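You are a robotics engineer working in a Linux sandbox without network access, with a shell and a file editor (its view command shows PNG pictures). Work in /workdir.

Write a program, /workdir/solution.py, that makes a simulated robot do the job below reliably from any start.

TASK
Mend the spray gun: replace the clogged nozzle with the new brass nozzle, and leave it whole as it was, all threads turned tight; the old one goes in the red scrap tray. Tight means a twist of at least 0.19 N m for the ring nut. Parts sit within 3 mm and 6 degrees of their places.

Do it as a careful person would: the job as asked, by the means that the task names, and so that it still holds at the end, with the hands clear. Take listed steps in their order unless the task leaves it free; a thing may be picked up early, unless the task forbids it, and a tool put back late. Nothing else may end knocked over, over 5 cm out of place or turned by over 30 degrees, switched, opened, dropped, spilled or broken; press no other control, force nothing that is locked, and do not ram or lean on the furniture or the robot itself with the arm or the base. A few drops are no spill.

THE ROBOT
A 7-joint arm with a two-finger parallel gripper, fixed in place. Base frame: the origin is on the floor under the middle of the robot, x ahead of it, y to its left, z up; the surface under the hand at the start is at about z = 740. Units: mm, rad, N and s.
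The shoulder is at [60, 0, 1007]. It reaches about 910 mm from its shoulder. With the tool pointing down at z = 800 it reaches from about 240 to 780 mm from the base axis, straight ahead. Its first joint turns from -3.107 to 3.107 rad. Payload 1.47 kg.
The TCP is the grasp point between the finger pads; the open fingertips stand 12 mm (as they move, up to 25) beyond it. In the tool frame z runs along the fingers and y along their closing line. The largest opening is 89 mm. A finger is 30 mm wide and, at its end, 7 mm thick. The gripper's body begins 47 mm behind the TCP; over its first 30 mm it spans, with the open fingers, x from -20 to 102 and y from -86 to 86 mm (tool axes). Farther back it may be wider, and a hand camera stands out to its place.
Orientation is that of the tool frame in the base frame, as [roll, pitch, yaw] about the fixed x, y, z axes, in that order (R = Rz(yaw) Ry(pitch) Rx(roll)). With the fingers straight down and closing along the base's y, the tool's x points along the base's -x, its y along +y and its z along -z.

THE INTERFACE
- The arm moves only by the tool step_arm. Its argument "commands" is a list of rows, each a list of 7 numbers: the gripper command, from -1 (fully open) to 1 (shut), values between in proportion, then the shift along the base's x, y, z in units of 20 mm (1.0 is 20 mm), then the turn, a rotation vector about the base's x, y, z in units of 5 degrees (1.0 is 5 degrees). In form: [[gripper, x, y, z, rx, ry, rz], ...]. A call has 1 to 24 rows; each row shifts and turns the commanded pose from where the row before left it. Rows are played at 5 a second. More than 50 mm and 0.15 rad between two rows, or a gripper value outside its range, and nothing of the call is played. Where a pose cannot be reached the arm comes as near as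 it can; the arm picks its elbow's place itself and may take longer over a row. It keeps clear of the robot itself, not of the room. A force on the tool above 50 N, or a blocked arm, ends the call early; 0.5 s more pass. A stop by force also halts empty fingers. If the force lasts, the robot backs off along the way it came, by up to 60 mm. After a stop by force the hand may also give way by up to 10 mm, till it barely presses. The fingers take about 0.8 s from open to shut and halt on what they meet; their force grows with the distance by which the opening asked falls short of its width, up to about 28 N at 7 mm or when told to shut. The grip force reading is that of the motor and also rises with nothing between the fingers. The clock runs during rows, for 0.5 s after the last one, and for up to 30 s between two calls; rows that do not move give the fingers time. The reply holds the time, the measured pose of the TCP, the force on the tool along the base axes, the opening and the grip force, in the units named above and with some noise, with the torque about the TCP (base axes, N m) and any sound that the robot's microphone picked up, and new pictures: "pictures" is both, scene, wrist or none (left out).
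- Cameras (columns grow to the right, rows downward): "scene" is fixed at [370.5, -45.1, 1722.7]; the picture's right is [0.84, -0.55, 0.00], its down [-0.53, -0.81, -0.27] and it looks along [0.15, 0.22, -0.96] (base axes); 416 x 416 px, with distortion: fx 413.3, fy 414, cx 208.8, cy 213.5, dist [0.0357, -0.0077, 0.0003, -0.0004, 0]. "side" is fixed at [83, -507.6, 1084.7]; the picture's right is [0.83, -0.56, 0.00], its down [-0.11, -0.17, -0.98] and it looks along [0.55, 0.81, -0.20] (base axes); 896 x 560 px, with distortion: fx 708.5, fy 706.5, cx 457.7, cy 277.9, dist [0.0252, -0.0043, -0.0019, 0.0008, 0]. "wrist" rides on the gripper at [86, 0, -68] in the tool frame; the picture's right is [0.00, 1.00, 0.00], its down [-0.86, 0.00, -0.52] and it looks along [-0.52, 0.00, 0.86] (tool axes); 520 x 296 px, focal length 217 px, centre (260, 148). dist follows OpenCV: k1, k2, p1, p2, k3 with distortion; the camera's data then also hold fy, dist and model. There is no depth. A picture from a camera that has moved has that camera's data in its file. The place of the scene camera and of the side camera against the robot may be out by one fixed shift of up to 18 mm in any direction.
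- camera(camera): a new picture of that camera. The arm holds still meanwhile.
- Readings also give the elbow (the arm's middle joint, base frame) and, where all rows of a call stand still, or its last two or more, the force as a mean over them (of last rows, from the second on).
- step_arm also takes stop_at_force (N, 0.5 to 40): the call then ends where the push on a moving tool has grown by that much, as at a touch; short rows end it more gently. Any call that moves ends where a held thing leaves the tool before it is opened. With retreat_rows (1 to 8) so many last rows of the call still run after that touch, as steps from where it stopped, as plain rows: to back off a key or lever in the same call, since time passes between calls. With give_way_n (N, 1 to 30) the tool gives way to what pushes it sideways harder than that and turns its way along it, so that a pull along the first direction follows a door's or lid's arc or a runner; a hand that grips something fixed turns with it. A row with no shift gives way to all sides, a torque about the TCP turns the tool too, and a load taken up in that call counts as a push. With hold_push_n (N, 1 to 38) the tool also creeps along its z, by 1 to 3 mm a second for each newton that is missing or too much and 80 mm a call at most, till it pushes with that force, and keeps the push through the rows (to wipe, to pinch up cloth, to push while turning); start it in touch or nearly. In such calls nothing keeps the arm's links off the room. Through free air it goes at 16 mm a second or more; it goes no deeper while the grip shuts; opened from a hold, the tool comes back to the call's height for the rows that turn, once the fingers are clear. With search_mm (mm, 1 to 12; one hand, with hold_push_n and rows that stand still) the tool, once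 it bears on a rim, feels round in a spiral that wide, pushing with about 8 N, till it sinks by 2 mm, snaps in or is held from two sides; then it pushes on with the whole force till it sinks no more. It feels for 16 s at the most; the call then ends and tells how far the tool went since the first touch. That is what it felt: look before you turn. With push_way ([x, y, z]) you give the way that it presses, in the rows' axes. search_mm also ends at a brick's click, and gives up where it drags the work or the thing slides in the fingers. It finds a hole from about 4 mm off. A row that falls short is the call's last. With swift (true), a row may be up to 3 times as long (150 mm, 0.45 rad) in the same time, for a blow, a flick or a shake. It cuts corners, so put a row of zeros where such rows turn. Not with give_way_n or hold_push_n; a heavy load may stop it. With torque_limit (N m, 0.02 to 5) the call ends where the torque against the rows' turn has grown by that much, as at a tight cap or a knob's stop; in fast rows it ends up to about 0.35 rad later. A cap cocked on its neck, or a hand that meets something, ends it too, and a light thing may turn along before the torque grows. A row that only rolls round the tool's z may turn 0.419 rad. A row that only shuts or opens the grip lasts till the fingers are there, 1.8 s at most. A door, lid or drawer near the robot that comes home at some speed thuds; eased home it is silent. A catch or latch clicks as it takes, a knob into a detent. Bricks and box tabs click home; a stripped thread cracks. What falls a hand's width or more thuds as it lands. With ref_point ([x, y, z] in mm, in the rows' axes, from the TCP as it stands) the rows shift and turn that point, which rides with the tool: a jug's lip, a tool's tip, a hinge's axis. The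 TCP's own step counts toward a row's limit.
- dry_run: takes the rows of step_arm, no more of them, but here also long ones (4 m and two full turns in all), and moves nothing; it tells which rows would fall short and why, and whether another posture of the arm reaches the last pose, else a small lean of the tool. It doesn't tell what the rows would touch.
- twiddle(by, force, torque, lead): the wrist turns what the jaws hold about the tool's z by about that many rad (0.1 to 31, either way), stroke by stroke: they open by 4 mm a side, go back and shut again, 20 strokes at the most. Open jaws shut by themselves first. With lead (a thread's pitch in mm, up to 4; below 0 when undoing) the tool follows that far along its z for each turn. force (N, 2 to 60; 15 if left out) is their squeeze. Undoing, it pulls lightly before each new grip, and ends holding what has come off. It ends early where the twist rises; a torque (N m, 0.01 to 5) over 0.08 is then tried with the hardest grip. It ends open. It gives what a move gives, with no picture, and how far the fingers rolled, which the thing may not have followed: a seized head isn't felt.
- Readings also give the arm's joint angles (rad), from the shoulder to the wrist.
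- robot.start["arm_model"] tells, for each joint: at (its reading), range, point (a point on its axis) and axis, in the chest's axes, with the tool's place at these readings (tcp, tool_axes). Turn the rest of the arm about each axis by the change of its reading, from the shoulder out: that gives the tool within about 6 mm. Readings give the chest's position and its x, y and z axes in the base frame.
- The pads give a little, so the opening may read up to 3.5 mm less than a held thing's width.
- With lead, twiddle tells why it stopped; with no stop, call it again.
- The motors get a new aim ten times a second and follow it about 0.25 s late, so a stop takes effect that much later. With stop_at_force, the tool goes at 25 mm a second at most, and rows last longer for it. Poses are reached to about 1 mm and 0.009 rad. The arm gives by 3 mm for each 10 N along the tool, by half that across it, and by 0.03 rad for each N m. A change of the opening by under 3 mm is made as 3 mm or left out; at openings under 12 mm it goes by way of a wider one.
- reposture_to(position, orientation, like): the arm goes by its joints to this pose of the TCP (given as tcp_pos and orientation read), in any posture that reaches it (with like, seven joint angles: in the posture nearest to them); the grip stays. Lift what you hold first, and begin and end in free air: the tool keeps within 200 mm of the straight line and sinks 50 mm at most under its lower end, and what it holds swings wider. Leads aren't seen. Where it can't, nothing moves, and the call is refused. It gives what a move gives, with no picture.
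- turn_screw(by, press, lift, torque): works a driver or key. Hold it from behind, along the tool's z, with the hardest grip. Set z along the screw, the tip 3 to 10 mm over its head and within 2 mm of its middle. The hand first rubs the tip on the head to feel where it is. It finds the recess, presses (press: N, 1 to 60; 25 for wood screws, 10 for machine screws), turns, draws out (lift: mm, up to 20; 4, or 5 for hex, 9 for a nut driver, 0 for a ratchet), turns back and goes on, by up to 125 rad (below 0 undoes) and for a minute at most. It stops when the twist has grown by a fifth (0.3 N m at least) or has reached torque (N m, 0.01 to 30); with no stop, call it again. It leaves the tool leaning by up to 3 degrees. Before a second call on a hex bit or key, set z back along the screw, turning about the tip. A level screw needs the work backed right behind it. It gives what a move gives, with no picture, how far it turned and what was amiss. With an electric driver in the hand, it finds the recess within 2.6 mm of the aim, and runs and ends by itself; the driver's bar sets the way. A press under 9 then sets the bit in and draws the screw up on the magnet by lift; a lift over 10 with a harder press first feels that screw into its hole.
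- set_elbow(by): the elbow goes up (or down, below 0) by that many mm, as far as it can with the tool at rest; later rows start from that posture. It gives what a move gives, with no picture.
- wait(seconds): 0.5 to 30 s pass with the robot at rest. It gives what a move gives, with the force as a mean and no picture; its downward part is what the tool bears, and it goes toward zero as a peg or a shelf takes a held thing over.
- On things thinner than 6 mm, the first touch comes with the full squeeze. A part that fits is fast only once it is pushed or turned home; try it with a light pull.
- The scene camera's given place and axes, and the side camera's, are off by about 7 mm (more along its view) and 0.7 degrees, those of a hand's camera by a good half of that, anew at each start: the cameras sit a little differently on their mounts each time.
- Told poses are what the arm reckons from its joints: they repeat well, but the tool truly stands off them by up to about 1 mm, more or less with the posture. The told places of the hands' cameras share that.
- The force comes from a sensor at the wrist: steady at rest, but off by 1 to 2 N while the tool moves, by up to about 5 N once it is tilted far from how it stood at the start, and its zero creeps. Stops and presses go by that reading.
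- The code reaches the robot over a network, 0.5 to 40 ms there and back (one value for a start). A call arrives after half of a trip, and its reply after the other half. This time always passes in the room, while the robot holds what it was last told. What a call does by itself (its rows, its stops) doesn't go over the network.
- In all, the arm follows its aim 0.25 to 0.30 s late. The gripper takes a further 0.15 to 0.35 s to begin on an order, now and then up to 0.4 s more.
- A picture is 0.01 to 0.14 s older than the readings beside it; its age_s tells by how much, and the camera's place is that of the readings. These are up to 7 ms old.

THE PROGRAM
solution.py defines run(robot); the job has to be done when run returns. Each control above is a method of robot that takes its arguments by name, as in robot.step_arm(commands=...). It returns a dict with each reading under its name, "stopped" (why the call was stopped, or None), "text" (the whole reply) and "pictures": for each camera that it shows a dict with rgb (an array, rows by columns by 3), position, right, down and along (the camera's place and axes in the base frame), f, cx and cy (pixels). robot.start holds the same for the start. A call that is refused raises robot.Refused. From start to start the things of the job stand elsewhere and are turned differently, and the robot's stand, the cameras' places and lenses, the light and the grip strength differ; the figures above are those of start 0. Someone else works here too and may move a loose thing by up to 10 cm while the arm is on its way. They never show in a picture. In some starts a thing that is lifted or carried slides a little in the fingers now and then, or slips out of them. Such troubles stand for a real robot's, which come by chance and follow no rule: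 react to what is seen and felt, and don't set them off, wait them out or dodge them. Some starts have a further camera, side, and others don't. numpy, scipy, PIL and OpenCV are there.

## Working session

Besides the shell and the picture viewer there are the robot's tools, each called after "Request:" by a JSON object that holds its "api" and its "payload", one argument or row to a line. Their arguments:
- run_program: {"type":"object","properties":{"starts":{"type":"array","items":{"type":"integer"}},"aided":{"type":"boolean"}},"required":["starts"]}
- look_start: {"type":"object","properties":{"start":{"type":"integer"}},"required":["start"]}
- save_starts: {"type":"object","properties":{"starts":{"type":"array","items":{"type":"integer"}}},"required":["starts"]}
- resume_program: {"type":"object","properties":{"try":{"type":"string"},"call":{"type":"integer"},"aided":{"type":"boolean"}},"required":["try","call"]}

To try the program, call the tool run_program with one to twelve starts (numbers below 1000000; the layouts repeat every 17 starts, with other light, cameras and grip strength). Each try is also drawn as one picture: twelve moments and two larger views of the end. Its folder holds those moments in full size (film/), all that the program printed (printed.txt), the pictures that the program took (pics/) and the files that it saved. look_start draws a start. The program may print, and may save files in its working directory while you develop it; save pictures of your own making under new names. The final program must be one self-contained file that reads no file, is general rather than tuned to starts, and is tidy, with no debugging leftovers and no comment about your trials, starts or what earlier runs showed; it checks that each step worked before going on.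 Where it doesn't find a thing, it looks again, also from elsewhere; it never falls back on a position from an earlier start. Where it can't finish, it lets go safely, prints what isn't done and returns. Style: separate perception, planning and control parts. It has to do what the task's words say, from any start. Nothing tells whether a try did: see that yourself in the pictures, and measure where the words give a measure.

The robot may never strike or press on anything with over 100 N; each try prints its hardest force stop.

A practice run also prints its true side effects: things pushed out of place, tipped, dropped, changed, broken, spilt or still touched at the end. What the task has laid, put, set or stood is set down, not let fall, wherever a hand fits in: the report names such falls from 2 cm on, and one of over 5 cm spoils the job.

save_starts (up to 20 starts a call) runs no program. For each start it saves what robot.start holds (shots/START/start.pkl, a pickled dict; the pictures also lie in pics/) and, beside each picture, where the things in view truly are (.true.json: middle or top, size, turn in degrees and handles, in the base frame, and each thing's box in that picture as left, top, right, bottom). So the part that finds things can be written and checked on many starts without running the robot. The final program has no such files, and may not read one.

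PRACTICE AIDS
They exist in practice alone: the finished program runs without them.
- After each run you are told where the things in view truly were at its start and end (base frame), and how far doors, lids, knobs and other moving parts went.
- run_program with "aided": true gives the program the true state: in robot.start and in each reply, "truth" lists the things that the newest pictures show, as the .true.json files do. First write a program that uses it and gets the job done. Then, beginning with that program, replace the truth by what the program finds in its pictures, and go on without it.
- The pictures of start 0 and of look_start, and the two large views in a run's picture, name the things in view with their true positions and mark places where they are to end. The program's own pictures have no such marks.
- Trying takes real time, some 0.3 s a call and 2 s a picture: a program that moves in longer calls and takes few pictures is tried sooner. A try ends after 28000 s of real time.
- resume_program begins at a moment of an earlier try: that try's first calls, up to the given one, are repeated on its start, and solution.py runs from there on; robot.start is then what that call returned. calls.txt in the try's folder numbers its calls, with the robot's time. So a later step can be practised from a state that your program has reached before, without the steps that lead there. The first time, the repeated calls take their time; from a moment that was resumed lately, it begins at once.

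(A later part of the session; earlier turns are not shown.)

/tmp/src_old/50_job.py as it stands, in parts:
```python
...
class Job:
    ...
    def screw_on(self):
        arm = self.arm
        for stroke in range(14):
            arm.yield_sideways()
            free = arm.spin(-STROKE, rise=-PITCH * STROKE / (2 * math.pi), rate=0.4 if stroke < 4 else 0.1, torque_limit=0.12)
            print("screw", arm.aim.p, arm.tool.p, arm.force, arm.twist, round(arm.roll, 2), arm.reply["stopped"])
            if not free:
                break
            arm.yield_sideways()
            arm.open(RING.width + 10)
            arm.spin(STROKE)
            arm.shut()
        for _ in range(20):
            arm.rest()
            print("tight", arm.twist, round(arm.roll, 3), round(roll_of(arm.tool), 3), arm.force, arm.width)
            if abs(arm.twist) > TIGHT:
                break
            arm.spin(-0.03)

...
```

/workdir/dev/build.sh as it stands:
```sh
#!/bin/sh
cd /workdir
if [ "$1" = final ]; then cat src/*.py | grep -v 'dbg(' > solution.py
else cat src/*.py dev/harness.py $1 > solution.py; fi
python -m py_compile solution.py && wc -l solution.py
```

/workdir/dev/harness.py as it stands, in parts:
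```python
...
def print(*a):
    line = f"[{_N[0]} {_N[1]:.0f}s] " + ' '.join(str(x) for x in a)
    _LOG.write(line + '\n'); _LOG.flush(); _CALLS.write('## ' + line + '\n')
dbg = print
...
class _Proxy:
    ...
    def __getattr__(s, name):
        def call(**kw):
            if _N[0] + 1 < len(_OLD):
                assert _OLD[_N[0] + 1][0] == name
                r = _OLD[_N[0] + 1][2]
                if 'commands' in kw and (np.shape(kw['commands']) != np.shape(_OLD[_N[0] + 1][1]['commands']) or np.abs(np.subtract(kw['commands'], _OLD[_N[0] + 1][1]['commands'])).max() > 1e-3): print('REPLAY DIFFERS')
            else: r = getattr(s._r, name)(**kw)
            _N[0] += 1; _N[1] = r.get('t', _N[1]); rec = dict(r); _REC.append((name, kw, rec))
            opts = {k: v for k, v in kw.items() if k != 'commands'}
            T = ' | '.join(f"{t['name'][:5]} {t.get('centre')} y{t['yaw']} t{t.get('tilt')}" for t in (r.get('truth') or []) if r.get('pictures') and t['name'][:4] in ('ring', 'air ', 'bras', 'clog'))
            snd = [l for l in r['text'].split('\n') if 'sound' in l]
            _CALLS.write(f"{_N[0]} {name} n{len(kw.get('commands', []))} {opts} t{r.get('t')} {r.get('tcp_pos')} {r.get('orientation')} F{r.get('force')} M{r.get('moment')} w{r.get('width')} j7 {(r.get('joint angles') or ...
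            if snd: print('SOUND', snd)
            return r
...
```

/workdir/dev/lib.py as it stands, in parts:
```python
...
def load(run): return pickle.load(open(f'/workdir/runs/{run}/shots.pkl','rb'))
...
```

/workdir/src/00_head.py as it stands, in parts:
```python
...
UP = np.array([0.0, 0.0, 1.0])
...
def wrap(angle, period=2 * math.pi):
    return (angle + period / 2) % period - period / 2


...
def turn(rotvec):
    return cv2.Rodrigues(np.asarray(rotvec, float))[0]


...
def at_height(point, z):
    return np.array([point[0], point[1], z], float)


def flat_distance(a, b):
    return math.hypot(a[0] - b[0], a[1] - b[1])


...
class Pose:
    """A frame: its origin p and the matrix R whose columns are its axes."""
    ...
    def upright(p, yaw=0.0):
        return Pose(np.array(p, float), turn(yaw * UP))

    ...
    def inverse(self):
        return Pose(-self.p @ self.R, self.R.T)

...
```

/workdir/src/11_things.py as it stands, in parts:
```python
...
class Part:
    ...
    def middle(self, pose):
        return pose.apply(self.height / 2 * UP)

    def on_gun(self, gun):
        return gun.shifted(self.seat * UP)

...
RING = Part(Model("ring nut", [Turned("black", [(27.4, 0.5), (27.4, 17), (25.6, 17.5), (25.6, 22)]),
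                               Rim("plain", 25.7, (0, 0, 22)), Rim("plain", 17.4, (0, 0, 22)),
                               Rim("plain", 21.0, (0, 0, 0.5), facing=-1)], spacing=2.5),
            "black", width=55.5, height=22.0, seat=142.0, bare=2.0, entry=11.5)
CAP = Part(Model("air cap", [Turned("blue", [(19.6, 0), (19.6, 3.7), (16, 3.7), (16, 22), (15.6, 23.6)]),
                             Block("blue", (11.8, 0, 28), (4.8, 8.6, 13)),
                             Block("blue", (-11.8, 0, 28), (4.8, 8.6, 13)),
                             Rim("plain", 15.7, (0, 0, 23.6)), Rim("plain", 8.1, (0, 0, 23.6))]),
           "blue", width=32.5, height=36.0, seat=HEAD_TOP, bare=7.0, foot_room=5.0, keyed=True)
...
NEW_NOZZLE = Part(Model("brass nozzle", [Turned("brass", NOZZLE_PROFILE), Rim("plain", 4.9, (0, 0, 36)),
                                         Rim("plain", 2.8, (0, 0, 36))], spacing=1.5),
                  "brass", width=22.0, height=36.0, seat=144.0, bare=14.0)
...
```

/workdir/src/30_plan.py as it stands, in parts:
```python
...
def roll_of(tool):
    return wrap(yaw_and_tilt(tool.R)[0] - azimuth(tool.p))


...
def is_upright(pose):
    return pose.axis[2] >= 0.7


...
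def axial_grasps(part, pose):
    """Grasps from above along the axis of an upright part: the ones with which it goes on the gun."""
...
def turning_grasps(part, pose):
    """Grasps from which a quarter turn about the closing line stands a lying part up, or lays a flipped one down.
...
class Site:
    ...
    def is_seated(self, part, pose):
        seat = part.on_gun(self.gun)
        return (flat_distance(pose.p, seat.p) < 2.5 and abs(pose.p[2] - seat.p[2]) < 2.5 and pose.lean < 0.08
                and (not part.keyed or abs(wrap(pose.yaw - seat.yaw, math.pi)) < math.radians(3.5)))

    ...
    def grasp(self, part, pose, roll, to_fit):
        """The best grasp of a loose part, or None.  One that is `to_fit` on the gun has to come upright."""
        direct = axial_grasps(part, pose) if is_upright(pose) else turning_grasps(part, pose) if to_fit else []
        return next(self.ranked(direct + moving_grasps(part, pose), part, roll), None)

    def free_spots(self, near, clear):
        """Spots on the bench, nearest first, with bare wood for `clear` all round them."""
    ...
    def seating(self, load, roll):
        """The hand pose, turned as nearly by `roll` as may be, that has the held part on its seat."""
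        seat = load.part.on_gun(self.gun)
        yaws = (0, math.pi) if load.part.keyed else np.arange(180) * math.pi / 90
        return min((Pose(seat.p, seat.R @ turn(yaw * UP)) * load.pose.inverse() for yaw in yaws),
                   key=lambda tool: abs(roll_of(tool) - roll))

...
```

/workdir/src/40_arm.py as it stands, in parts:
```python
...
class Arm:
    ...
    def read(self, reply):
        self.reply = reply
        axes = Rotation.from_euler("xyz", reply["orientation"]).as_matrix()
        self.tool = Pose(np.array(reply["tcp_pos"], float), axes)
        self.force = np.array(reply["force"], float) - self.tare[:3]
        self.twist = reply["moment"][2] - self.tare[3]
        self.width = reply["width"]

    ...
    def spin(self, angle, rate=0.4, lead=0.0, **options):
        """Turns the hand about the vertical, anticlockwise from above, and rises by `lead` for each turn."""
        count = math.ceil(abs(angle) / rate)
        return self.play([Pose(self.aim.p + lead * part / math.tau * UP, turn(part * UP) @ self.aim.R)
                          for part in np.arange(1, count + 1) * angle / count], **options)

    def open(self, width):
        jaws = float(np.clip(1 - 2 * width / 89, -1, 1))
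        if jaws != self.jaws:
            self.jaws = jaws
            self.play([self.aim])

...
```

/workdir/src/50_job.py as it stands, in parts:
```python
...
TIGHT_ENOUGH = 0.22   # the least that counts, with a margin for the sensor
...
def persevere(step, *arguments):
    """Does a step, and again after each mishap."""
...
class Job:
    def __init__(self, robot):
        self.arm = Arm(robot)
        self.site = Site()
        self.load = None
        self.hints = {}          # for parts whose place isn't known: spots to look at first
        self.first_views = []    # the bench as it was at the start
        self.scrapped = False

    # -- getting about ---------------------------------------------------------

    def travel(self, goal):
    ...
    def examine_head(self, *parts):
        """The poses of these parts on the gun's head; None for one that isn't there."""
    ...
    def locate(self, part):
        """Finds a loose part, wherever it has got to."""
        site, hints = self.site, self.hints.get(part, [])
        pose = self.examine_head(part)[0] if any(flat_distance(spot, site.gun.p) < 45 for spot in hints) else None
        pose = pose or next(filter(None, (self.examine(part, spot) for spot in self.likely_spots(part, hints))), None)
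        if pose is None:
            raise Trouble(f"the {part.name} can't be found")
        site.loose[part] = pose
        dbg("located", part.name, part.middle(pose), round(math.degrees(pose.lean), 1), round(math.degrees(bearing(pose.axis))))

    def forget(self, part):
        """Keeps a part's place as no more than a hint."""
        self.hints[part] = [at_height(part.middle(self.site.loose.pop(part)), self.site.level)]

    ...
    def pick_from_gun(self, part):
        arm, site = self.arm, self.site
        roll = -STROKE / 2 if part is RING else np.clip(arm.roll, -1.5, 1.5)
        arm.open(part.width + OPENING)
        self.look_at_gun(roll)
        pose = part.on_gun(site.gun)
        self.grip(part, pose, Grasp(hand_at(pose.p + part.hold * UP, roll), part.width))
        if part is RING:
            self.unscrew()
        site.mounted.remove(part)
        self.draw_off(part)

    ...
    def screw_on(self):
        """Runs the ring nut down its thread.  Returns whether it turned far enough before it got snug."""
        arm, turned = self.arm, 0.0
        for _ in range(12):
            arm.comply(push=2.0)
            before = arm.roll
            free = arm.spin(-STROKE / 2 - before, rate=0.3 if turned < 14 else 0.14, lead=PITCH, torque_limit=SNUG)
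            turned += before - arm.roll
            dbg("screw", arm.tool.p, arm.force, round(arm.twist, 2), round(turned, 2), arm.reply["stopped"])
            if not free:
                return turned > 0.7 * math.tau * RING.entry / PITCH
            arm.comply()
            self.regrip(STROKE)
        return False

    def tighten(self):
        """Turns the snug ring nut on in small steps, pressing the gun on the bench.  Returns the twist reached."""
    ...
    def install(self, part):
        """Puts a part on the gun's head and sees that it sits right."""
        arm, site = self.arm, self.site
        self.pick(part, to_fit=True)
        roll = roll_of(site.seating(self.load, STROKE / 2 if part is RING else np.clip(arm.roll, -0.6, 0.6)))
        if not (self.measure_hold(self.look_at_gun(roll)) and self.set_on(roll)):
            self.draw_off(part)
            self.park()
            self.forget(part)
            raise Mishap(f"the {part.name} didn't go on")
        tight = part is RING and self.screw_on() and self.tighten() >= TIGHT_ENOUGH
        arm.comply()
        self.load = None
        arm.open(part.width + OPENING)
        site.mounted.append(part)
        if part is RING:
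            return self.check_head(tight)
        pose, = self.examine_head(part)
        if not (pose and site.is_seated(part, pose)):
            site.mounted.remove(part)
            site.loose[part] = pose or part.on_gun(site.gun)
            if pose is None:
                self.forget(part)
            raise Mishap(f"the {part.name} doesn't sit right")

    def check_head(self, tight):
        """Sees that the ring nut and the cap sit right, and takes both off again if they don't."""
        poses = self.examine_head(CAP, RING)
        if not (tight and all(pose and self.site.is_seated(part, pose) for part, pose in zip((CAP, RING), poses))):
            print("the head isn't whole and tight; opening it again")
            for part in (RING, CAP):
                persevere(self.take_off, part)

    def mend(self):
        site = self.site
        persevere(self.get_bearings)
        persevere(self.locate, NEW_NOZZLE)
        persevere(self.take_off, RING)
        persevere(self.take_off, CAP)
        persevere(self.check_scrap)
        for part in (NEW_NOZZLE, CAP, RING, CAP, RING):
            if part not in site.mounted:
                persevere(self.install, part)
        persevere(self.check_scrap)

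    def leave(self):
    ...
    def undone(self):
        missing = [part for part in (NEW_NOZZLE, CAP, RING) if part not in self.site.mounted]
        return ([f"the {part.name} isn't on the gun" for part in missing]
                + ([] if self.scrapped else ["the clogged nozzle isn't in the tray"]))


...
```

```bash
cd /workdir; python - <<'E'
import re
def sub(f,a,b,n=1):
    s=open(f).read(); assert s.count(a)>=1,(f,a); assert n!=1 or s.count(a)==1,(f,a,s.count(a)); open(f,'w').write(s.replace(a,b))
P='src/30_plan.py'; J='src/50_job.py'
sub(P,'''        return (flat_distance(pose.p, seat.p) < 2.5 and abs(pose.p[2] - seat.p[2]) < 2.5 and pose.lean < 0.08
                and (not part.keyed or abs(wrap(pose.yaw - seat.yaw, math.pi)) < math.radians(3.5)))''',
'''        return (flat_distance(pose.p, seat.p) < 3.0 and abs(pose.p[2] - seat.p[2]) < 2.5 and pose.lean < 0.09
                and (not part.keyed or abs(wrap(pose.yaw - seat.yaw, math.pi)) < math.radians(4.5)))''')
sub(P,'''        direct = axial_grasps(part, pose) if is_upright(pose) else turning_grasps(part, pose) if to_fit else []
        return''','''        direct = axial_grasps(part, pose) if is_upright(pose) else turning_grasps(part, pose) if to_fit else []
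        for grasp in direct if part.keyed and to_fit and is_upright(pose) else ():
            grasp.cost += 10 * max(abs(roll_of(part.on_gun(self.gun) * pose.inverse() * grasp.tool)) - 1.2, 0)
        return''')
sub(P,'''        """The hand pose, turned as nearly by `roll` as may be, that has the held part on its seat."""
        seat = load.part.on_gun(self.gun)
        yaws = (0, math.pi) if load.part.keyed else np.arange(180) * math.pi / 90
        return min((Pose(seat.p, seat.R @ turn(yaw * UP)) * load.pose.inverse() for yaw in yaws),
                   key=lambda tool: abs(roll_of(tool) - roll))''',
'''        """The hand pose that has the held part on its seat: turned by `roll`, or with the cap as it was before."""
        seat = load.part.on_gun(self.gun)
        tools = [Pose(seat.p, seat.R @ turn(yaw * UP)) * load.pose.inverse() for yaw in np.arange(180) * math.pi / 90]
        if load.part.keyed:
            return tools[0] if abs(roll_of(tools[0])) < 2.0 else tools[90]
        return min(tools, key=lambda tool: abs(roll_of(tool) - roll))''')
sub(J,'''        for _ in range(12):
            arm.spin(-0.04)''','''        for _ in range(20):
            arm.spin(-0.04)''')
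sub(J,'''        tight = part is RING and self.screw_on() and self.tighten() >= TIGHT_ENOUGH
''','''        if part is RING:
            self.tight = self.screw_on() and self.tighten() >= TIGHT_ENOUGH
''')
sub(J,'''        if part is RING:
            return self.check_head(tight)
''','''        if part is RING:
            return
''')
sub(J,'''    def check_head(self, tight):
        """Sees that the ring nut and the cap sit right, and takes both off again if they don't."""
        poses = self.examine_head(CAP, RING)
        if not (tight and all(pose and self.site.is_seated(part, pose) for part, pose in zip((CAP, RING), poses))):
            print("the head isn't whole and tight; opening it again")
            for part in (RING, CAP):
                persevere(self.take_off, part)

    def mend(self):
        site = self.site
        persevere(self.get_bearings)
        persevere(self.locate, NEW_NOZZLE)
        persevere(self.take_off, RING)
        persevere(self.take_off, CAP)
        persevere(self.check_scrap)
        for part in (NEW_NOZZLE, CAP, RING, CAP, RING):
            if part not in site.mounted:
                persevere(self.install, part)
        persevere(self.check_scrap)
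''','''    def check_head(self):
        """Sees whether the cap and the ring nut sit right."""
        poses = self.examine_head(CAP, RING)
        self.whole = all(pose and self.site.is_seated(part, pose) for part, pose in zip((CAP, RING), poses))

    def open_head(self):
        self.tight = self.whole = False
        persevere(self.take_off, RING)
        persevere(self.take_off, CAP)

    def close_head(self):
        persevere(self.install, CAP)
        persevere(self.install, RING)
        persevere(self.check_head)

    def mend(self):
        persevere(self.get_bearings)
        persevere(self.locate, NEW_NOZZLE)
        self.open_head()
        persevere(self.check_scrap)
        persevere(self.install, NEW_NOZZLE)
        self.close_head()
        for _ in range(2):
            if not (self.whole and self.tight):
                print("the head isn't whole and tight; opening it again")
                self.open_head()
                self.close_head()
        persevere(self.check_scrap)
''')
sub(J,'''        missing = [part for part in (NEW_NOZZLE, CAP, RING) if part not in self.site.mounted]
        return ([f"the {part.name} isn't on the gun" for part in missing]
                + ([] if self.scrapped else ["the clogged nozzle isn't in the tray"]))''',
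'''        checks = {"the clogged nozzle isn't in the tray": self.scrapped,
                  "the brass nozzle isn't on the gun": NEW_NOZZLE in self.site.mounted,
                  "the air cap and the ring nut aren't both in place": self.whole,
                  "the ring nut isn't tight": self.tight}
        return [words for words, done in checks.items() if not done]''')
sub(J,'''        self.scrapped = False

    # -- getting''','''        self.scrapped = False
        self.whole = self.tight = True

    # -- getting''')
sub(J,'''        site.loose[part] = pose
        dbg("located"''','''        if part.keyed and part in self.last_seen and pose.R[:, 0] @ self.last_seen[part].R[:, 0] < 0:
            pose = pose * Pose.upright((0, 0, 0), math.pi)
        site.loose[part] = pose
        dbg("located"''')
sub(J,'''        self.hints[part] = [at_height(part.middle(self.site.loose.pop(part)), self.site.level)]''',
'''        self.last_seen[part] = self.site.loose.pop(part)
        self.hints[part] = [at_height(part.middle(self.last_seen[part]), self.site.level)]''')
sub(J,'''        self.first_views = []    # the bench as it was at the start
''','''        self.last_seen = {}
        self.first_views = []    # the bench as it was at the start
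''')
s=open('dev/harness.py').read()
s=s.replace("if r.get('pictures') and t['name'][:4] in ('ring', 'air ', 'bras', 'clog'))","if t['name'][:4] in ('ring', 'air ', 'bras', 'clog'))")
open('dev/harness.py','w').write(s)
E
dev/build.sh
```

```text
1819 solution.py
```

Request:
{"api": "run_program", "payload": {
  "starts": [2,3,4,6,7,8],
  "aided": true
}}

```text
start 2: the program ran to its end; ended at 410 s after 216 calls; force stops 0; side effects: none; picture: runs/016_start2/film.png
truly, at the start (base frame, mm): plaster spray gun middle [592.0, 417.0, 818.0], turned -45.0 degrees; brass nozzle middle [394.0, 462.0, 758.0], turned 15.0 degrees; air cap middle [563.0, 445.0, 914.0], turned -45.0 degrees; ring nut middle [563.0, 445.0, 893.0], turned -45.0 degrees; clogged nozzle middle [563.0, 445.0, 902.0], turned -45.0 degrees; gun scrap top [691.0, 156.0, 744.0], turned -17.0 degrees
truly, at the end (base frame, mm): plaster spray gun middle [592.0, 417.0, 818.0], turned -45.0 degrees; brass nozzle middle [563.0, 445.0, 902.0], turned -28.0 degrees; air cap middle [563.0, 445.0, 914.0], turned -43.0 degrees; ring nut middle [563.0, 445.0, 893.0], turned 113.0 degrees; clogged nozzle middle [690.0, 154.0, 762.0], turned -75.0 degrees; gun scrap top [692.0, 156.0, 744.0], turned -17.0 degrees; red scrap tray middle [692.0, 156.0, 752.0], turned -17.0 degrees; blue work shorts middle [1005.0, 119.0, 773.0], its own corners (two of the hem, then the upper outer ends) [[1029.0, 80.0, 741.0], [1114.0, 177.0, 741.0], [1040.0, 251.0, 746.0], [917.0, 164.0, 742.0]], the middle of its top edge [1043.0, 187.0, 741.0], 18% lying open

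start 3: the program ran to its end; ended at 355 s after 191 calls; force stops 0; side effects: none; picture: runs/016_start3/film.png
truly, at the start (base frame, mm): plaster spray gun middle [525.0, 132.0, 818.0], turned -69.0 degrees; brass nozzle middle [559.0, 345.0, 768.0], turned 34.0 degrees; air cap middle [511.0, 170.0, 914.0], turned -69.0 degrees; ring nut middle [511.0, 170.0, 893.0], turned -69.0 degrees; clogged nozzle middle [511.0, 170.0, 902.0], turned -69.0 degrees; gun scrap top [596.0, -131.0, 744.0], turned -88.0 degrees
truly, at the end (base frame, mm): plaster spray gun middle [525.0, 132.0, 818.0], turned -69.0 degrees; brass nozzle middle [511.0, 170.0, 902.0], turned 21.0 degrees; air cap middle [511.0, 170.0, 914.0], turned -66.0 degrees; ring nut middle [511.0, 170.0, 893.0], turned 110.0 degrees; clogged nozzle middle [595.0, -130.0, 762.0], turned -161.0 degrees; gun scrap top [596.0, -131.0, 744.0], turned -88.0 degrees; red scrap tray middle [596.0, -131.0, 752.0], turned -88.0 degrees; blue work shorts middle [744.0, -327.0, 773.0], its own corners (two of the hem, then the upper outer ends) [[734.0, -372.0, 741.0], [863.0, -363.0, 741.0], [862.0, -259.0, 746.0], [714.0, -233.0, 742.0]], the middle of its top edge [820.0, -306.0, 741.0], 18% lying open; spray gun leaflet middle [863.0, 151.0, 873.0], turned -96.0 degrees

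start 4: the program ran to its end; ended at 409 s after 214 calls; force stops 0; side effects: none; picture: runs/016_start4/film.png
truly, at the start (base frame, mm): plaster spray gun middle [427.0, 363.0, 818.0], turned -73.0 degrees; brass nozzle middle [261.0, 544.0, 758.0], turned -45.0 degrees; air cap middle [416.0, 401.0, 914.0], turned -73.0 degrees; ring nut middle [416.0, 401.0, 893.0], turned -73.0 degrees; clogged nozzle middle [416.0, 401.0, 902.0], turned -73.0 degrees; gun scrap top [616.0, 241.0, 744.0], turned -51.0 degrees
truly, at the end (base frame, mm): plaster spray gun middle [431.0, 359.0, 818.0], turned -64.0 degrees; brass nozzle middle [413.0, 396.0, 902.0], turned -65.0 degrees; air cap middle [413.0, 396.0, 914.0], turned -63.0 degrees; ring nut middle [413.0, 396.0, 893.0], turned 88.0 degrees; clogged nozzle middle [618.0, 240.0, 762.0], turned -127.0 degrees; gun scrap top [616.0, 241.0, 744.0], turned -51.0 degrees; red scrap tray middle [616.0, 241.0, 752.0], turned -51.0 degrees; blue work shorts middle [934.0, 190.0, 773.0], its own corners (two of the hem, then the upper outer ends) [[958.0, 150.0, 741.0], [1044.0, 248.0, 741.0], [969.0, 321.0, 746.0], [846.0, 235.0, 742.0]], the middle of its top edge [973.0, 258.0, 741.0], 18% lying open

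start 6: the program ran to its end; ended at 385 s after 212 calls; force stops 0; side effects: none; picture: runs/016_start6/film.png
truly, at the start (base frame, mm): plaster spray gun middle [640.0, 231.0, 818.0], turned -123.0 degrees; brass nozzle middle [555.0, 459.0, 758.0], turned -75.0 degrees; air cap middle [662.0, 265.0, 914.0], turned -123.0 degrees; ring nut middle [662.0, 265.0, 893.0], turned -123.0 degrees; clogged nozzle middle [662.0, 265.0, 902.0], turned -123.0 degrees; gun scrap top [569.0, 29.0, 744.0], turned -90.0 degrees; red scrap tray middle [569.0, 29.0, 752.0], turned -90.0 degrees
truly, at the end (base frame, mm): plaster spray gun middle [640.0, 231.0, 818.0], turned -123.0 degrees; brass nozzle middle [662.0, 265.0, 902.0], turned -93.0 degrees; air cap middle [662.0, 265.0, 914.0], turned -125.0 degrees; ring nut middle [662.0, 265.0, 893.0], turned 64.0 degrees; clogged nozzle middle [578.0, 34.0, 762.0], turned -153.0 degrees; gun scrap top [569.0, 29.0, 744.0], turned -90.0 degrees; red scrap tray middle [569.0, 29.0, 752.0], turned -90.0 degrees; blue work shorts middle [744.0, -227.0, 773.0], its own corners (two of the hem, then the upper outer ends) [[734.0, -272.0, 741.0], [863.0, -263.0, 741.0], [862.0, -159.0, 746.0], [714.0, -133.0, 742.0]], the middle of its top edge [820.0, -206.0, 741.0], 18% lying open; spray gun leaflet middle [876.0, 217.0, 873.0], turned -87.0 degrees

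start 7: the program ran to its end; ended at 373 s after 204 calls; force stops 0; side effects: none; picture: runs/016_start7/film.png
truly, at the start (base frame, mm): plaster spray gun middle [547.0, 184.0, 818.0], turned -153.0 degrees; brass nozzle middle [607.0, 401.0, 758.0], turned -63.0 degrees; air cap middle [583.0, 203.0, 914.0], turned -153.0 degrees; ring nut middle [583.0, 203.0, 893.0], turned -153.0 degrees; clogged nozzle middle [583.0, 203.0, 902.0], turned -153.0 degrees; gun scrap top [587.0, -26.0, 744.0], turned -90.0 degrees
truly, at the end (base frame, mm): plaster spray gun middle [547.0, 184.0, 818.0], turned -153.0 degrees; brass nozzle middle [583.0, 203.0, 902.0], turned -82.0 degrees; air cap middle [582.0, 202.0, 914.0], turned -149.0 degrees; ring nut middle [583.0, 203.0, 893.0], turned 92.0 degrees; clogged nozzle middle [588.0, -27.0, 762.0], turned 176.0 degrees; gun scrap top [588.0, -26.0, 744.0], turned -90.0 degrees; red scrap tray middle [588.0, -26.0, 752.0], turned -90.0 degrees; spray gun leaflet middle [847.0, 151.0, 873.0], turned -77.0 degrees; blue work shorts middle [744.0, -276.0, 773.0], its own corners (two of the hem, then the upper outer ends) [[734.0, -322.0, 741.0], [863.0, -313.0, 741.0], [862.0, -209.0, 746.0], [714.0, -183.0, 742.0]], the middle of its top edge [820.0, -256.0, 741.0], 18% lying open

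start 8: the program ran to its end; ended at 353 s after 190 calls; force stops 0; side effects: none; picture: runs/016_start8/film.png
truly, at the start (base frame, mm): plaster spray gun middle [634.0, -220.0, 818.0], turned -60.0 degrees; brass nozzle middle [611.0, 92.0, 758.0], turned -176.0 degrees; air cap middle [614.0, -185.0, 914.0], turned -60.0 degrees; ring nut middle [614.0, -185.0, 893.0], turned -60.0 degrees; clogged nozzle middle [614.0, -185.0, 902.0], turned -60.0 degrees; gun scrap top [541.0, -428.0, 744.0], turned -90.0 degrees
truly, at the end (base frame, mm): plaster spray gun middle [634.0, -220.0, 818.0], turned -60.0 degrees; brass nozzle middle [614.0, -184.0, 902.0], turned 129.0 degrees; air cap middle [614.0, -184.0, 914.0], turned -60.0 degrees; ring nut middle [614.0, -185.0, 893.0], turned 167.0 degrees; clogged nozzle middle [542.0, -428.0, 762.0], turned -90.0 degrees; gun scrap top [542.0, -429.0, 744.0], turned -90.0 degrees; red scrap tray middle [542.0, -429.0, 752.0], turned -90.0 degrees; blue work shorts middle [744.0, -677.0, 773.0], its own corners (two of the hem, then the upper outer ends) [[734.0, -722.0, 741.0], [863.0, -713.0, 741.0], [862.0, -609.0, 746.0], [714.0, -583.0, 742.0]], the middle of its top edge [820.0, -656.0, 741.0], 18% lying open; spray gun leaflet middle [880.0, -256.0, 873.0], turned -97.0 degrees
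```

```bash
cd /workdir; for s in 2 3 4 6 7 8; do echo == $s; grep -v "screw\|tight \|\] gun \[" runs/016_start$s/log.txt | cut -c1-170; done
```

```text
== 2
[22 55s] calib [ 2.2 -2.   7.2] 740.3465550342426 [563.4 444.2 740.6]
[26 65s] examine brass nozzle [394.  460.  740.6] [array([394. , 463. , 740.3])] 0.66
[26 65s] located brass nozzle [394.1 461.3 757.9] 0.6 -35
[75 149s] set down ring nut True [ 0.4 -0.   0.7] 2.07 0
[86 172s] set down air cap True [-0.6 -0.6 -0.4] 1.37 0
[97 193s] tray (array([-2.9, -3.3, -0.2]), 0.42, 0)
[99 198s] set down clogged nozzle True [0.6 0.6 0.5] 1.33 0
[103 202s] tray (array([2.4, 1.2, 0. ]), 0.6, 530)
[105 208s] pick axial brass nozzle [-1.4  3.4  0. ] 0.01 1.15 0 36.0 [9. 0.]
[105 208s] the brass nozzle isn't where it was; putting that right
[109 214s] examine brass nozzle [394.1 461.3 740.3] [array([340. , 424. , 740.3])] 0.66
[113 222s] examine brass nozzle [339.9 426.  740.3] [array([340. , 427. , 740.3])] 0.67
[113 222s] located brass nozzle [340.  426.3 757.9] 0.3 46
[115 226s] pick axial brass nozzle [ 0.2 -0.2  0. ] 0.65 1.1 0 36.0 [29.6  0. ]
[121 236s] hold brass nozzle [-0.2 -0.2 38.8] (array([-1. , -0.6, 39.5]), 0.0, 0.46)
[123 241s] set on brass nozzle True [-0.3 -0.3 -0.8] [-0.1  0.   0.8]
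[124 242s] hold brass nozzle [-1.  -0.6 39.5] (array([-1.7, -0.9, 39.9]), 0.0, 0.29)
[129 250s] head brass nozzle [563.4 444.2 740.6] (array([-0.1,  0.3, -0.4]), 0.2, 0.0, 0.66)
[132 255s] pick axial air cap [-0.6 -0.1  0. ] 0.62 -1.03 0 46.5 [60.5  0. ]
[138 266s] hold air cap [-0.1 -0.  31.7] (array([ 0.1,  0.3, 31.8]), 0.0, 0.59)
[140 271s] set on air cap True [-0.1  0.  -0.1] [ 0.  -0.1  0.8]
[141 272s] hold air cap [ 0.1  0.3 31.8] (array([ 0.2,  0.7, 31.6]), -0.3, 0.6)
[146 279s] head air cap [563.5 444.5 740.6] (array([ 0.2, -0.1, -0.3]), 0.8, 0.8, 0.56)
[149 286s] pick axial ring nut [-0.6 -0.3  0. ] 0.46 1.1 0 69.5 [25.6  0. ]
[155 297s] the ring nut has slipped out; putting that right
[159 303s] examine ring nut [512.7 360.8 740.3] [array([490. , 328. , 740.3]), array([517. , 532. , 740.3])] 0.63
[163 311s] examine ring nut [492.7 326.7 740.3] [array([490. , 331. , 740.3])] 0.55
[163 311s] located ring nut [492.4 326.7 750.8] 0.8 -85
[165 315s] pick axial ring nut [-0.3 -0.2  0. ] 0.41 1.45 0 69.5 [32.5  0. ]
[171 325s] hold ring nut [-0.2  0.1 24. ] (array([ 0.4, -0.9, 24.2]), 0.0, 0.35)
[173 331s] set on ring nut True [-0.2 -0.2 -1.3] [0.2 0.4 0.4]
[174 332s] hold ring nut [ 0.4 -0.9 24.2] (array([ 0.3, -0.8, 24. ]), 0.0, 0.29)
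[212 401s] head air cap [563.5 444.1 740.6] (array([ 0.9, -0.2,  0.2]), 1.6, 2.0, 0.54)
[212 401s] head ring nut [563.5 444.1 740.6] (array([ 0. ,  0.2, -0. ]), 0.8, -0.0, 0.55)
[214 407s] tray (array([-2.3,  1.1,  0. ]), 0.55, 639)
[216 410s] the spray gun is mended
[216 410s] END cpu 22
== 3
[20 38s] calib [-1.4 -3.8 -3.6] 740.1941095572662 [510.6 170.3 741. ]
[24 48s] examine brass nozzle [562.  349.  740.4] [array([556. , 343. , 740.2]), array([556. , 343. , 748.7])] 0.62
[24 48s] located brass nozzle [558.5 345.5 769.3] 5.4 -131
[74 133s] set down ring nut True [ 1.  -1.8  0.8] 2.06 0
[85 156s] set down air cap True [-0.4 -0.2  4.2] 1.65 0
[96 177s] tray (array([-1. ,  1.6, -0.2]), 0.51, 15)
[98 182s] set down clogged nozzle True [0.2 0.4 0.9] 0.53 0
[102 187s] tray (array([-0.8, -0.5,  0. ]), 0.62, 568)
[104 194s] pick axial brass nozzle [0.1 0.5 0. ] 0.71 0.44 5 36.0 [9.6 0. ]
[110 204s] hold brass nozzle [ 0.6  0.  38.9] (array([ 0.1, -0.8, 38.5]), 0.0, 0.35)
[112 209s] set on brass nozzle True [-0.1  0.3 10.2] [-0.4  0.1  0.2]
[113 212s] search [ 0.  -0.3  0.7] [-0.2  0.1  0.8] stopped in row 2: it sank and bears again, or is held from two sides; the commanded pose is now the measured one
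[114 212s] hold brass nozzle [ 0.1 -0.8 38.5] (array([-0.7, -1.1, 39. ]), 0.0, 0.25)
[119 220s] head brass nozzle [510.6 170.4 741. ] (array([-0.6, -0.5, -0. ]), 0.5, -0.0, 0.6)
[122 227s] pick axial air cap [ 0.2 -0.7  0. ] 0.6 -0.56 0 46.5 [31.7  0. ]
[128 237s] hold air cap [ 0.3 -0.  31.5] (array([ 0.8, -0.2, 30.2]), -0.5, 0.41)
[130 242s] set on air cap True [0.1 0.3 0.5] [-0.2  0.2  0.6]
[131 242s] hold air cap [ 0.8 -0.2 30.2] (array([ 1.3, -0.2, 29.9]), -0.4, 0.39)
[136 250s] head air cap [510.8 170.2 741. ] (array([-0. ,  0.2,  0.2]), 0.1, -177.6, 0.59)
[139 257s] pick axial ring nut [ 0.5 -1.1  0. ] 0.54 1.11 0 69.5 [33.1  0. ]
[145 268s] hold ring nut [ 0.3 -0.  23.9] (array([ 0.9, -0.1, 23.6]), 0.0, 0.43)
[147 274s] set on ring nut True [ 0.3 -0.1 -1.2] [0.4 0.1 0.7]
[148 275s] hold ring nut [ 0.9 -0.1 23.6] (array([ 0.6, -0.2, 23.8]), 0.0, 0.37)
[187 347s] head air cap [510.8 170.5 741. ] (array([ 0. , -0.2,  0.3]), 0.8, 3.4, 0.53)
[187 347s] head ring nut [510.8 170.5 741. ] (array([-0.2, -0.5,  0.4]), 0.8, -0.0, 0.59)
[189 352s] tray (array([0.6, 0.6, 0. ]), 0.46, 625)
[191 355s] the spray gun is mended
[191 355s] END cpu 16
== 4
[20 37s] calib [ 0.5 -4.1 -3.1] 739.8623312805545 [416.  401.4 740.1]
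[24 48s] examine brass nozzle [262.  544.  740.4] [array([262. , 544. , 739.9])] 0.65
[24 48s] located brass nozzle [261.3 544.4 757.2] 0.5 -137
[88 157s] set down ring nut True [-0.1  0.8  5.9] 1.89 0
[101 182s] set down air cap True [ 0.4 -0.6  0.4] 1.68 0
[112 203s] tray (array([ 2.3, -0.7, -0.5]), 0.55, 104)
[114 208s] set down clogged nozzle True [-0.1  0.3  0.8] 0.89 0
[118 212s] tray (array([-3.7,  3. ,  0. ]), 0.63, 582)
[120 220s] pick axial brass nozzle [-0.2 -0.4  0. ] 0.65 -0.34 0 36.0 [6.7 0. ]
[126 230s] hold brass nozzle [ 0.3  0.  39.3] (array([ 0.1, -0.2, 39. ]), 0.0, 0.45)
[128 235s] set on brass nozzle True [-0.3 -0.7  8.6] [-0.6 -0.2 -0.1]
[129 253s] search [-1.7  0.2 -0.8] [ 3.4 -3.5  4.2] None
[130 254s] hold brass nozzle [ 0.1 -0.2 39. ] (array([-0.3, -0.4, 39.4]), 0.0, 0.33)
[136 262s] head brass nozzle [414.1 395.9 740.1] (array([-0.2,  0.1,  0.1]), 0.8, -0.0, 0.62)
[139 269s] pick axial air cap [-0.1  0.3  0. ] 0.61 1.25 0 46.5 [61.7  0. ]
[145 280s] hold air cap [-4.   0.1 30.9] (array([-4.1, -0.2, 31.1]), -0.7, 0.34)
[147 284s] set on air cap True [-2.   2.1 15.4] [ 0.9 -0.7  0.8]
[148 287s] search [-1.1  0.6 -0.2] [ 0.5 -0.2  0.9] stopped in row 2: it sank and bears again, or is held from two sides; the commanded pose is now the measured one
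[149 288s] hold air cap [-4.1 -0.2 31.1] (array([-4. , -0.4, 31. ]), 0.3, 0.38)
[154 296s] head air cap [414.  395.9 740.1] (array([-0.9,  0.3, -0. ]), 0.8, 0.5, 0.53)
[157 302s] pick axial ring nut [-2.8  0.9  0. ] 0.55 -0.96 0 69.5 [15.8  0. ]
[164 317s] hold ring nut [-0.  -0.  23.3] (array([ 0.6,  0. , 23.4]), 0.0, 0.39)
[166 323s] set on ring nut True [-0.  -0.6 -1.3] [0.  0.  0.9]
[167 324s] hold ring nut [ 0.6  0.  23.4] (array([ 0.5, -0. , 23.2]), 0.0, 0.32)
[210 400s] head air cap [414.1 395.9 740.1] (array([-0.1,  0.2, -0.1]), 1.3, 2.2, 0.53)
[210 400s] head ring nut [414.1 395.9 740.1] (array([-0.3, -0.3, -0.4]), 0.6, -0.0, 0.61)
[212 406s] tray (array([0.1, 0.2, 0. ]), 0.52, 621)
[214 409s] the spray gun is mended
[214 409s] END cpu 15
== 6
[20 40s] calib [-3.3 -0.6  7.3] 739.0499613038746 [662.1 262.8 739.2]
[24 50s] examine brass nozzle [556.  454.  737.7] [array([556., 457., 739.])] 0.66
[24 50s] located brass nozzle [555.  456.7 756.2] 1.6 -156
[76 136s] set down ring nut True [0.1 0.3 1.8] 1.83 0
[87 159s] set down air cap True [-0.5 -0.4  0.7] 1.43 0
[98 180s] tray (array([8.7, 7.6, 1.4]), 0.41, 121)
[100 182s] tray (array([ 0.3, -1.3,  0. ]), 0.42, 156)
[102 187s] set down clogged nozzle True [0.3 0.4 1.3] 1.25 0
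[106 191s] tray (array([-9.5, -7.4,  0. ]), 0.54, 550)
[108 193s] tray (array([0.1, 0.5, 0. ]), 0.59, 569)
[110 199s] pick axial brass nozzle [ 0.1 -0.3  0. ] 0.63 0.13 0 36.0 [5.3 0. ]
[116 210s] hold brass nozzle [ 0.3  0.2 38.9] (array([-0.7,  1.2, 39.5]), 0.0, 0.41)
[118 214s] set on brass nozzle True [-0.5  0.2  8.7] [-0.5 -0.7  0.7]
[119 217s] search [-1.1 -0.5 -1.4] [ 0.1 -0.4  0.7] stopped in row 2: it sank and bears again, or is held from two sides; the commanded pose is now the measured one
[120 218s] hold brass nozzle [-0.7  1.2 39.5] (array([-1.4,  1. , 39.7]), 0.0, 0.33)
[125 226s] head brass nozzle [662.1 262.9 739.2] (array([ 0.2,  0.6, -0. ]), 0.8, -0.0, 0.62)
[128 232s] pick axial air cap [-4.1 -1.7  0. ] 0.02 -1.18 0 46.5 [48.5  0. ]
[128 232s] the air cap isn't where it was; putting that right
[132 239s] examine air cap [439.5 199.6 739. ] [array([394., 202., 739.])] 0.54
[136 248s] examine air cap [384.5 203.  739. ] [array([385., 202., 739.])] 0.53
[136 248s] located air cap [385.  203.2 757. ] 0.7 122
[138 253s] pick axial air cap [-0.4  0.4  0. ] 0.55 -1.26 0 46.5 [69.7  0. ]
[144 264s] hold air cap [ 0.5  0.1 31. ] (array([ 0.9,  1.1, 30.5]), 0.5, 0.5)
[146 269s] set on air cap True [-0.2  0.5  0.8] [-0.2  0.   0.6]
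[147 270s] hold air cap [ 0.9  1.1 30.5] (array([ 1.2,  1. , 30.9]), -0.7, 0.5)
[152 278s] head air cap [662.1 263.  739.2] (array([ 0.1, -0.4, -0. ]), 1.2, -1.1, 0.48)
[155 286s] pick axial ring nut [-0.4 -1.1  0. ] 0.4 0.64 0 69.5 [41.6  0. ]
[161 297s] hold ring nut [ 0.2 -0.  23.8] (array([ 0.2, -0.9, 24.2]), 0.0, 0.42)
[163 303s] set on ring nut True [ 0.3 -0.4 -1.8] [0.2 0.3 0.5]
[164 304s] hold ring nut [ 0.2 -0.9 24.2] (array([-0.4, -0.8, 24.1]), 0.0, 0.33)
[208 377s] head air cap [662.  262.7 739.2] (array([0.8, 0.1, 0.5]), 1.8, 176.7, 0.47)
[208 377s] head ring nut [662.  262.7 739.2] (array([-0.1,  0.2, -0.1]), 1.1, -0.0, 0.5)
[210 382s] tray (array([0.1, 3.7, 0. ]), 0.52, 677)
[212 385s] the spray gun is mended
[212 385s] END cpu 22
== 7
[20 38s] calib [-1.2 -3.7 -0.4] 739.5712643731838 [583.2 201.9 739.4]
[24 48s] examine brass nozzle [607.  400.  739.8] [array([607. , 400. , 739.6])] 0.63
[24 48s] located brass nozzle [607.1 399.7 757.3] 0.2 -112
[76 135s] set down ring nut True [-0.2  0.7  1.9] 1.73 0
[87 158s] set down air cap True [-0.1 -0.1  0.2] 1.35 0
[97 175s] the clogged nozzle has slipped out; putting that right
[101 181s] head clogged nozzle [583.3 201.7 739.4] (array([-0.2, -0.1,  0.3]), 0.5, 0.0, 0.37)
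[101 181s] located clogged nozzle [583.2 201.7 901.7] 0.5 12
[103 184s] pick axial clogged nozzle [-0.3  0.   0. ] 0.34 -0.37 0 36.0 [5.5 0. ]
[109 197s] tray (array([-0.6, -0.4, -0.2]), 0.6, 0)
[111 202s] set down clogged nozzle True [ 1.2 -0.6  2.9] -0.47 0
[115 206s] tray (array([0.6, 0. , 0. ]), 0.71, 630)
[117 213s] pick axial brass nozzle [-0.1 -0.1  0. ] 0.69 -0.46 0 36.0 [5.8 0. ]
[123 224s] hold brass nozzle [ 0.9 -0.1 39.1] (array([ 0.5,  0.9, 39.5]), 0.0, 0.4)
[125 229s] set on brass nozzle True [-0.3  0.2 -0.6] [-0.3 -0.1  1.1]
[126 229s] hold brass nozzle [ 0.5  0.9 39.5] (array([ 0.1,  0.6, 40. ]), 0.0, 0.27)
[131 237s] head brass nozzle [583.3 201.8 739.4] (array([ 0.5, -0.1,  0. ]), 0.3, 0.0, 0.63)
[134 243s] pick axial air cap [0.9 0.5 0. ] 0.57 1.05 0 46.5 [40.4  0. ]
[140 256s] hold air cap [-0.1 -0.1 32.1] (array([-0.2,  0. , 31.5]), -1.5, 0.4)
[142 261s] set on air cap True [-0.1  0.4  0.9] [0.1 0.  0.4]
[143 262s] hold air cap [-0.2  0.  31.5] (array([ 0.1,  0.1, 31.7]), -0.3, 0.41)
[148 269s] head air cap [583.4 201.7 739.4] (array([-0.4, -0.7,  0.1]), 0.6, -177.2, 0.55)
[151 276s] pick axial ring nut [-0.8  0.1  0. ] 0.45 -0.46 0 69.5 [41.  0.]
[157 288s] hold ring nut [ 0.5 -0.  23.5] (array([-0.8, -0.6, 23.7]), 0.0, 0.41)
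[159 294s] set on ring nut True [ 0.1 -0.5 -1.1] [0.1 0.  0.8]
[160 295s] hold ring nut [-0.8 -0.6 23.7] (array([-1.2,  0.2, 24.2]), 0.0, 0.32)
[200 364s] head air cap [583.2 201.8 739.4] (array([-0.1, -0.9,  0.2]), 1.5, 4.2, 0.5)
[200 364s] head ring nut [583.2 201.8 739.4] (array([-0. , -0. , -0.1]), 0.5, 0.0, 0.57)
[202 370s] tray (array([-0.3,  0.5,  0. ]), 0.54, 650)
[204 373s] the spray gun is mended
[204 373s] END cpu 17
== 8
[20 38s] calib [-4.8  0.7 -1.5] 739.3806392209789 [ 613.9 -184.9  739.4]
[24 49s] examine brass nozzle [607.   91.  738.9] [array([610. ,  94. , 739.4])] 0.63
[24 49s] located brass nozzle [610.8  91.5 756.9] 0.4 -166
[70 131s] set down ring nut True [-0.5 -0.4  0.9] 2.13 0
[81 153s] set down air cap True [ 0.5 -0.2  0.2] 1.36 0
[92 174s] tray (array([0.4, 1.4, 0.4]), 0.57, 123)
[94 178s] set down clogged nozzle True [0.1 0.1 0.3] 1.24 0
[98 183s] tray (array([-0. , -0.5,  0. ]), 0.68, 462)
[100 190s] pick axial brass nozzle [-0.1  0.1  0. ] 0.55 1.06 0 36.0 [6.1 0. ]
[106 202s] hold brass nozzle [ 0.2  0.1 39.1] (array([-0.3,  0.5, 39.5]), 0.0, 0.49)
[108 207s] set on brass nozzle True [-0.1 -0.1 -0.9] [-0.1  0.2  0.9]
[109 208s] hold brass nozzle [-0.3  0.5 39.5] (array([-0.9,  0.6, 39.6]), 0.0, 0.35)
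[114 215s] head brass nozzle [ 613.9 -184.8  739.4] (array([ 0.7, -0. , -0.4]), 0.7, -0.0, 0.65)
[117 221s] pick axial air cap [-0.3 -0.3  0. ] 0.61 -1.04 0 46.5 [42.  0.]
[123 232s] hold air cap [ 0.   0.1 31.4] (array([ 0.5,  0.6, 30.8]), -0.9, 0.55)
[125 237s] set on air cap True [ 0.1 -0.3  0.6] [-0.1 -0.5  1. ]
[126 238s] hold air cap [ 0.5  0.6 30.8] (array([ 1.2,  0.7, 30.2]), -0.1, 0.55)
[131 245s] head air cap [ 613.7 -184.5  739.4] (array([ 0.1,  0.4, -0.4]), 0.4, -0.5, 0.55)
[134 252s] pick axial ring nut [-0.2 -1.   0. ] 0.48 0.11 0 69.5 [17.8  0. ]
[140 265s] hold ring nut [ 0.  -0.  23.9] (array([ 0.3, -0.5, 24.1]), 0.0, 0.39)
[142 270s] set on ring nut True [ 0.1 -0.1 -1. ] [ 0.1 -0.5  0.7]
[143 271s] hold ring nut [ 0.3 -0.5 24.1] (array([-0. , -0.5, 24. ]), 0.0, 0.31)
[186 345s] head air cap [ 613.9 -184.9  739.4] (array([0.2, 0.3, 0.2]), 0.6, 178.6, 0.51)
[186 345s] head ring nut [ 613.9 -184.9  739.4] (array([-0. , -0.2,  0. ]), 0.7, 0.0, 0.54)
[188 350s] tray (array([0.8, 0.6, 0. ]), 0.64, 622)
[190 354s] the spray gun is mended
[190 354s] END cpu 15
```

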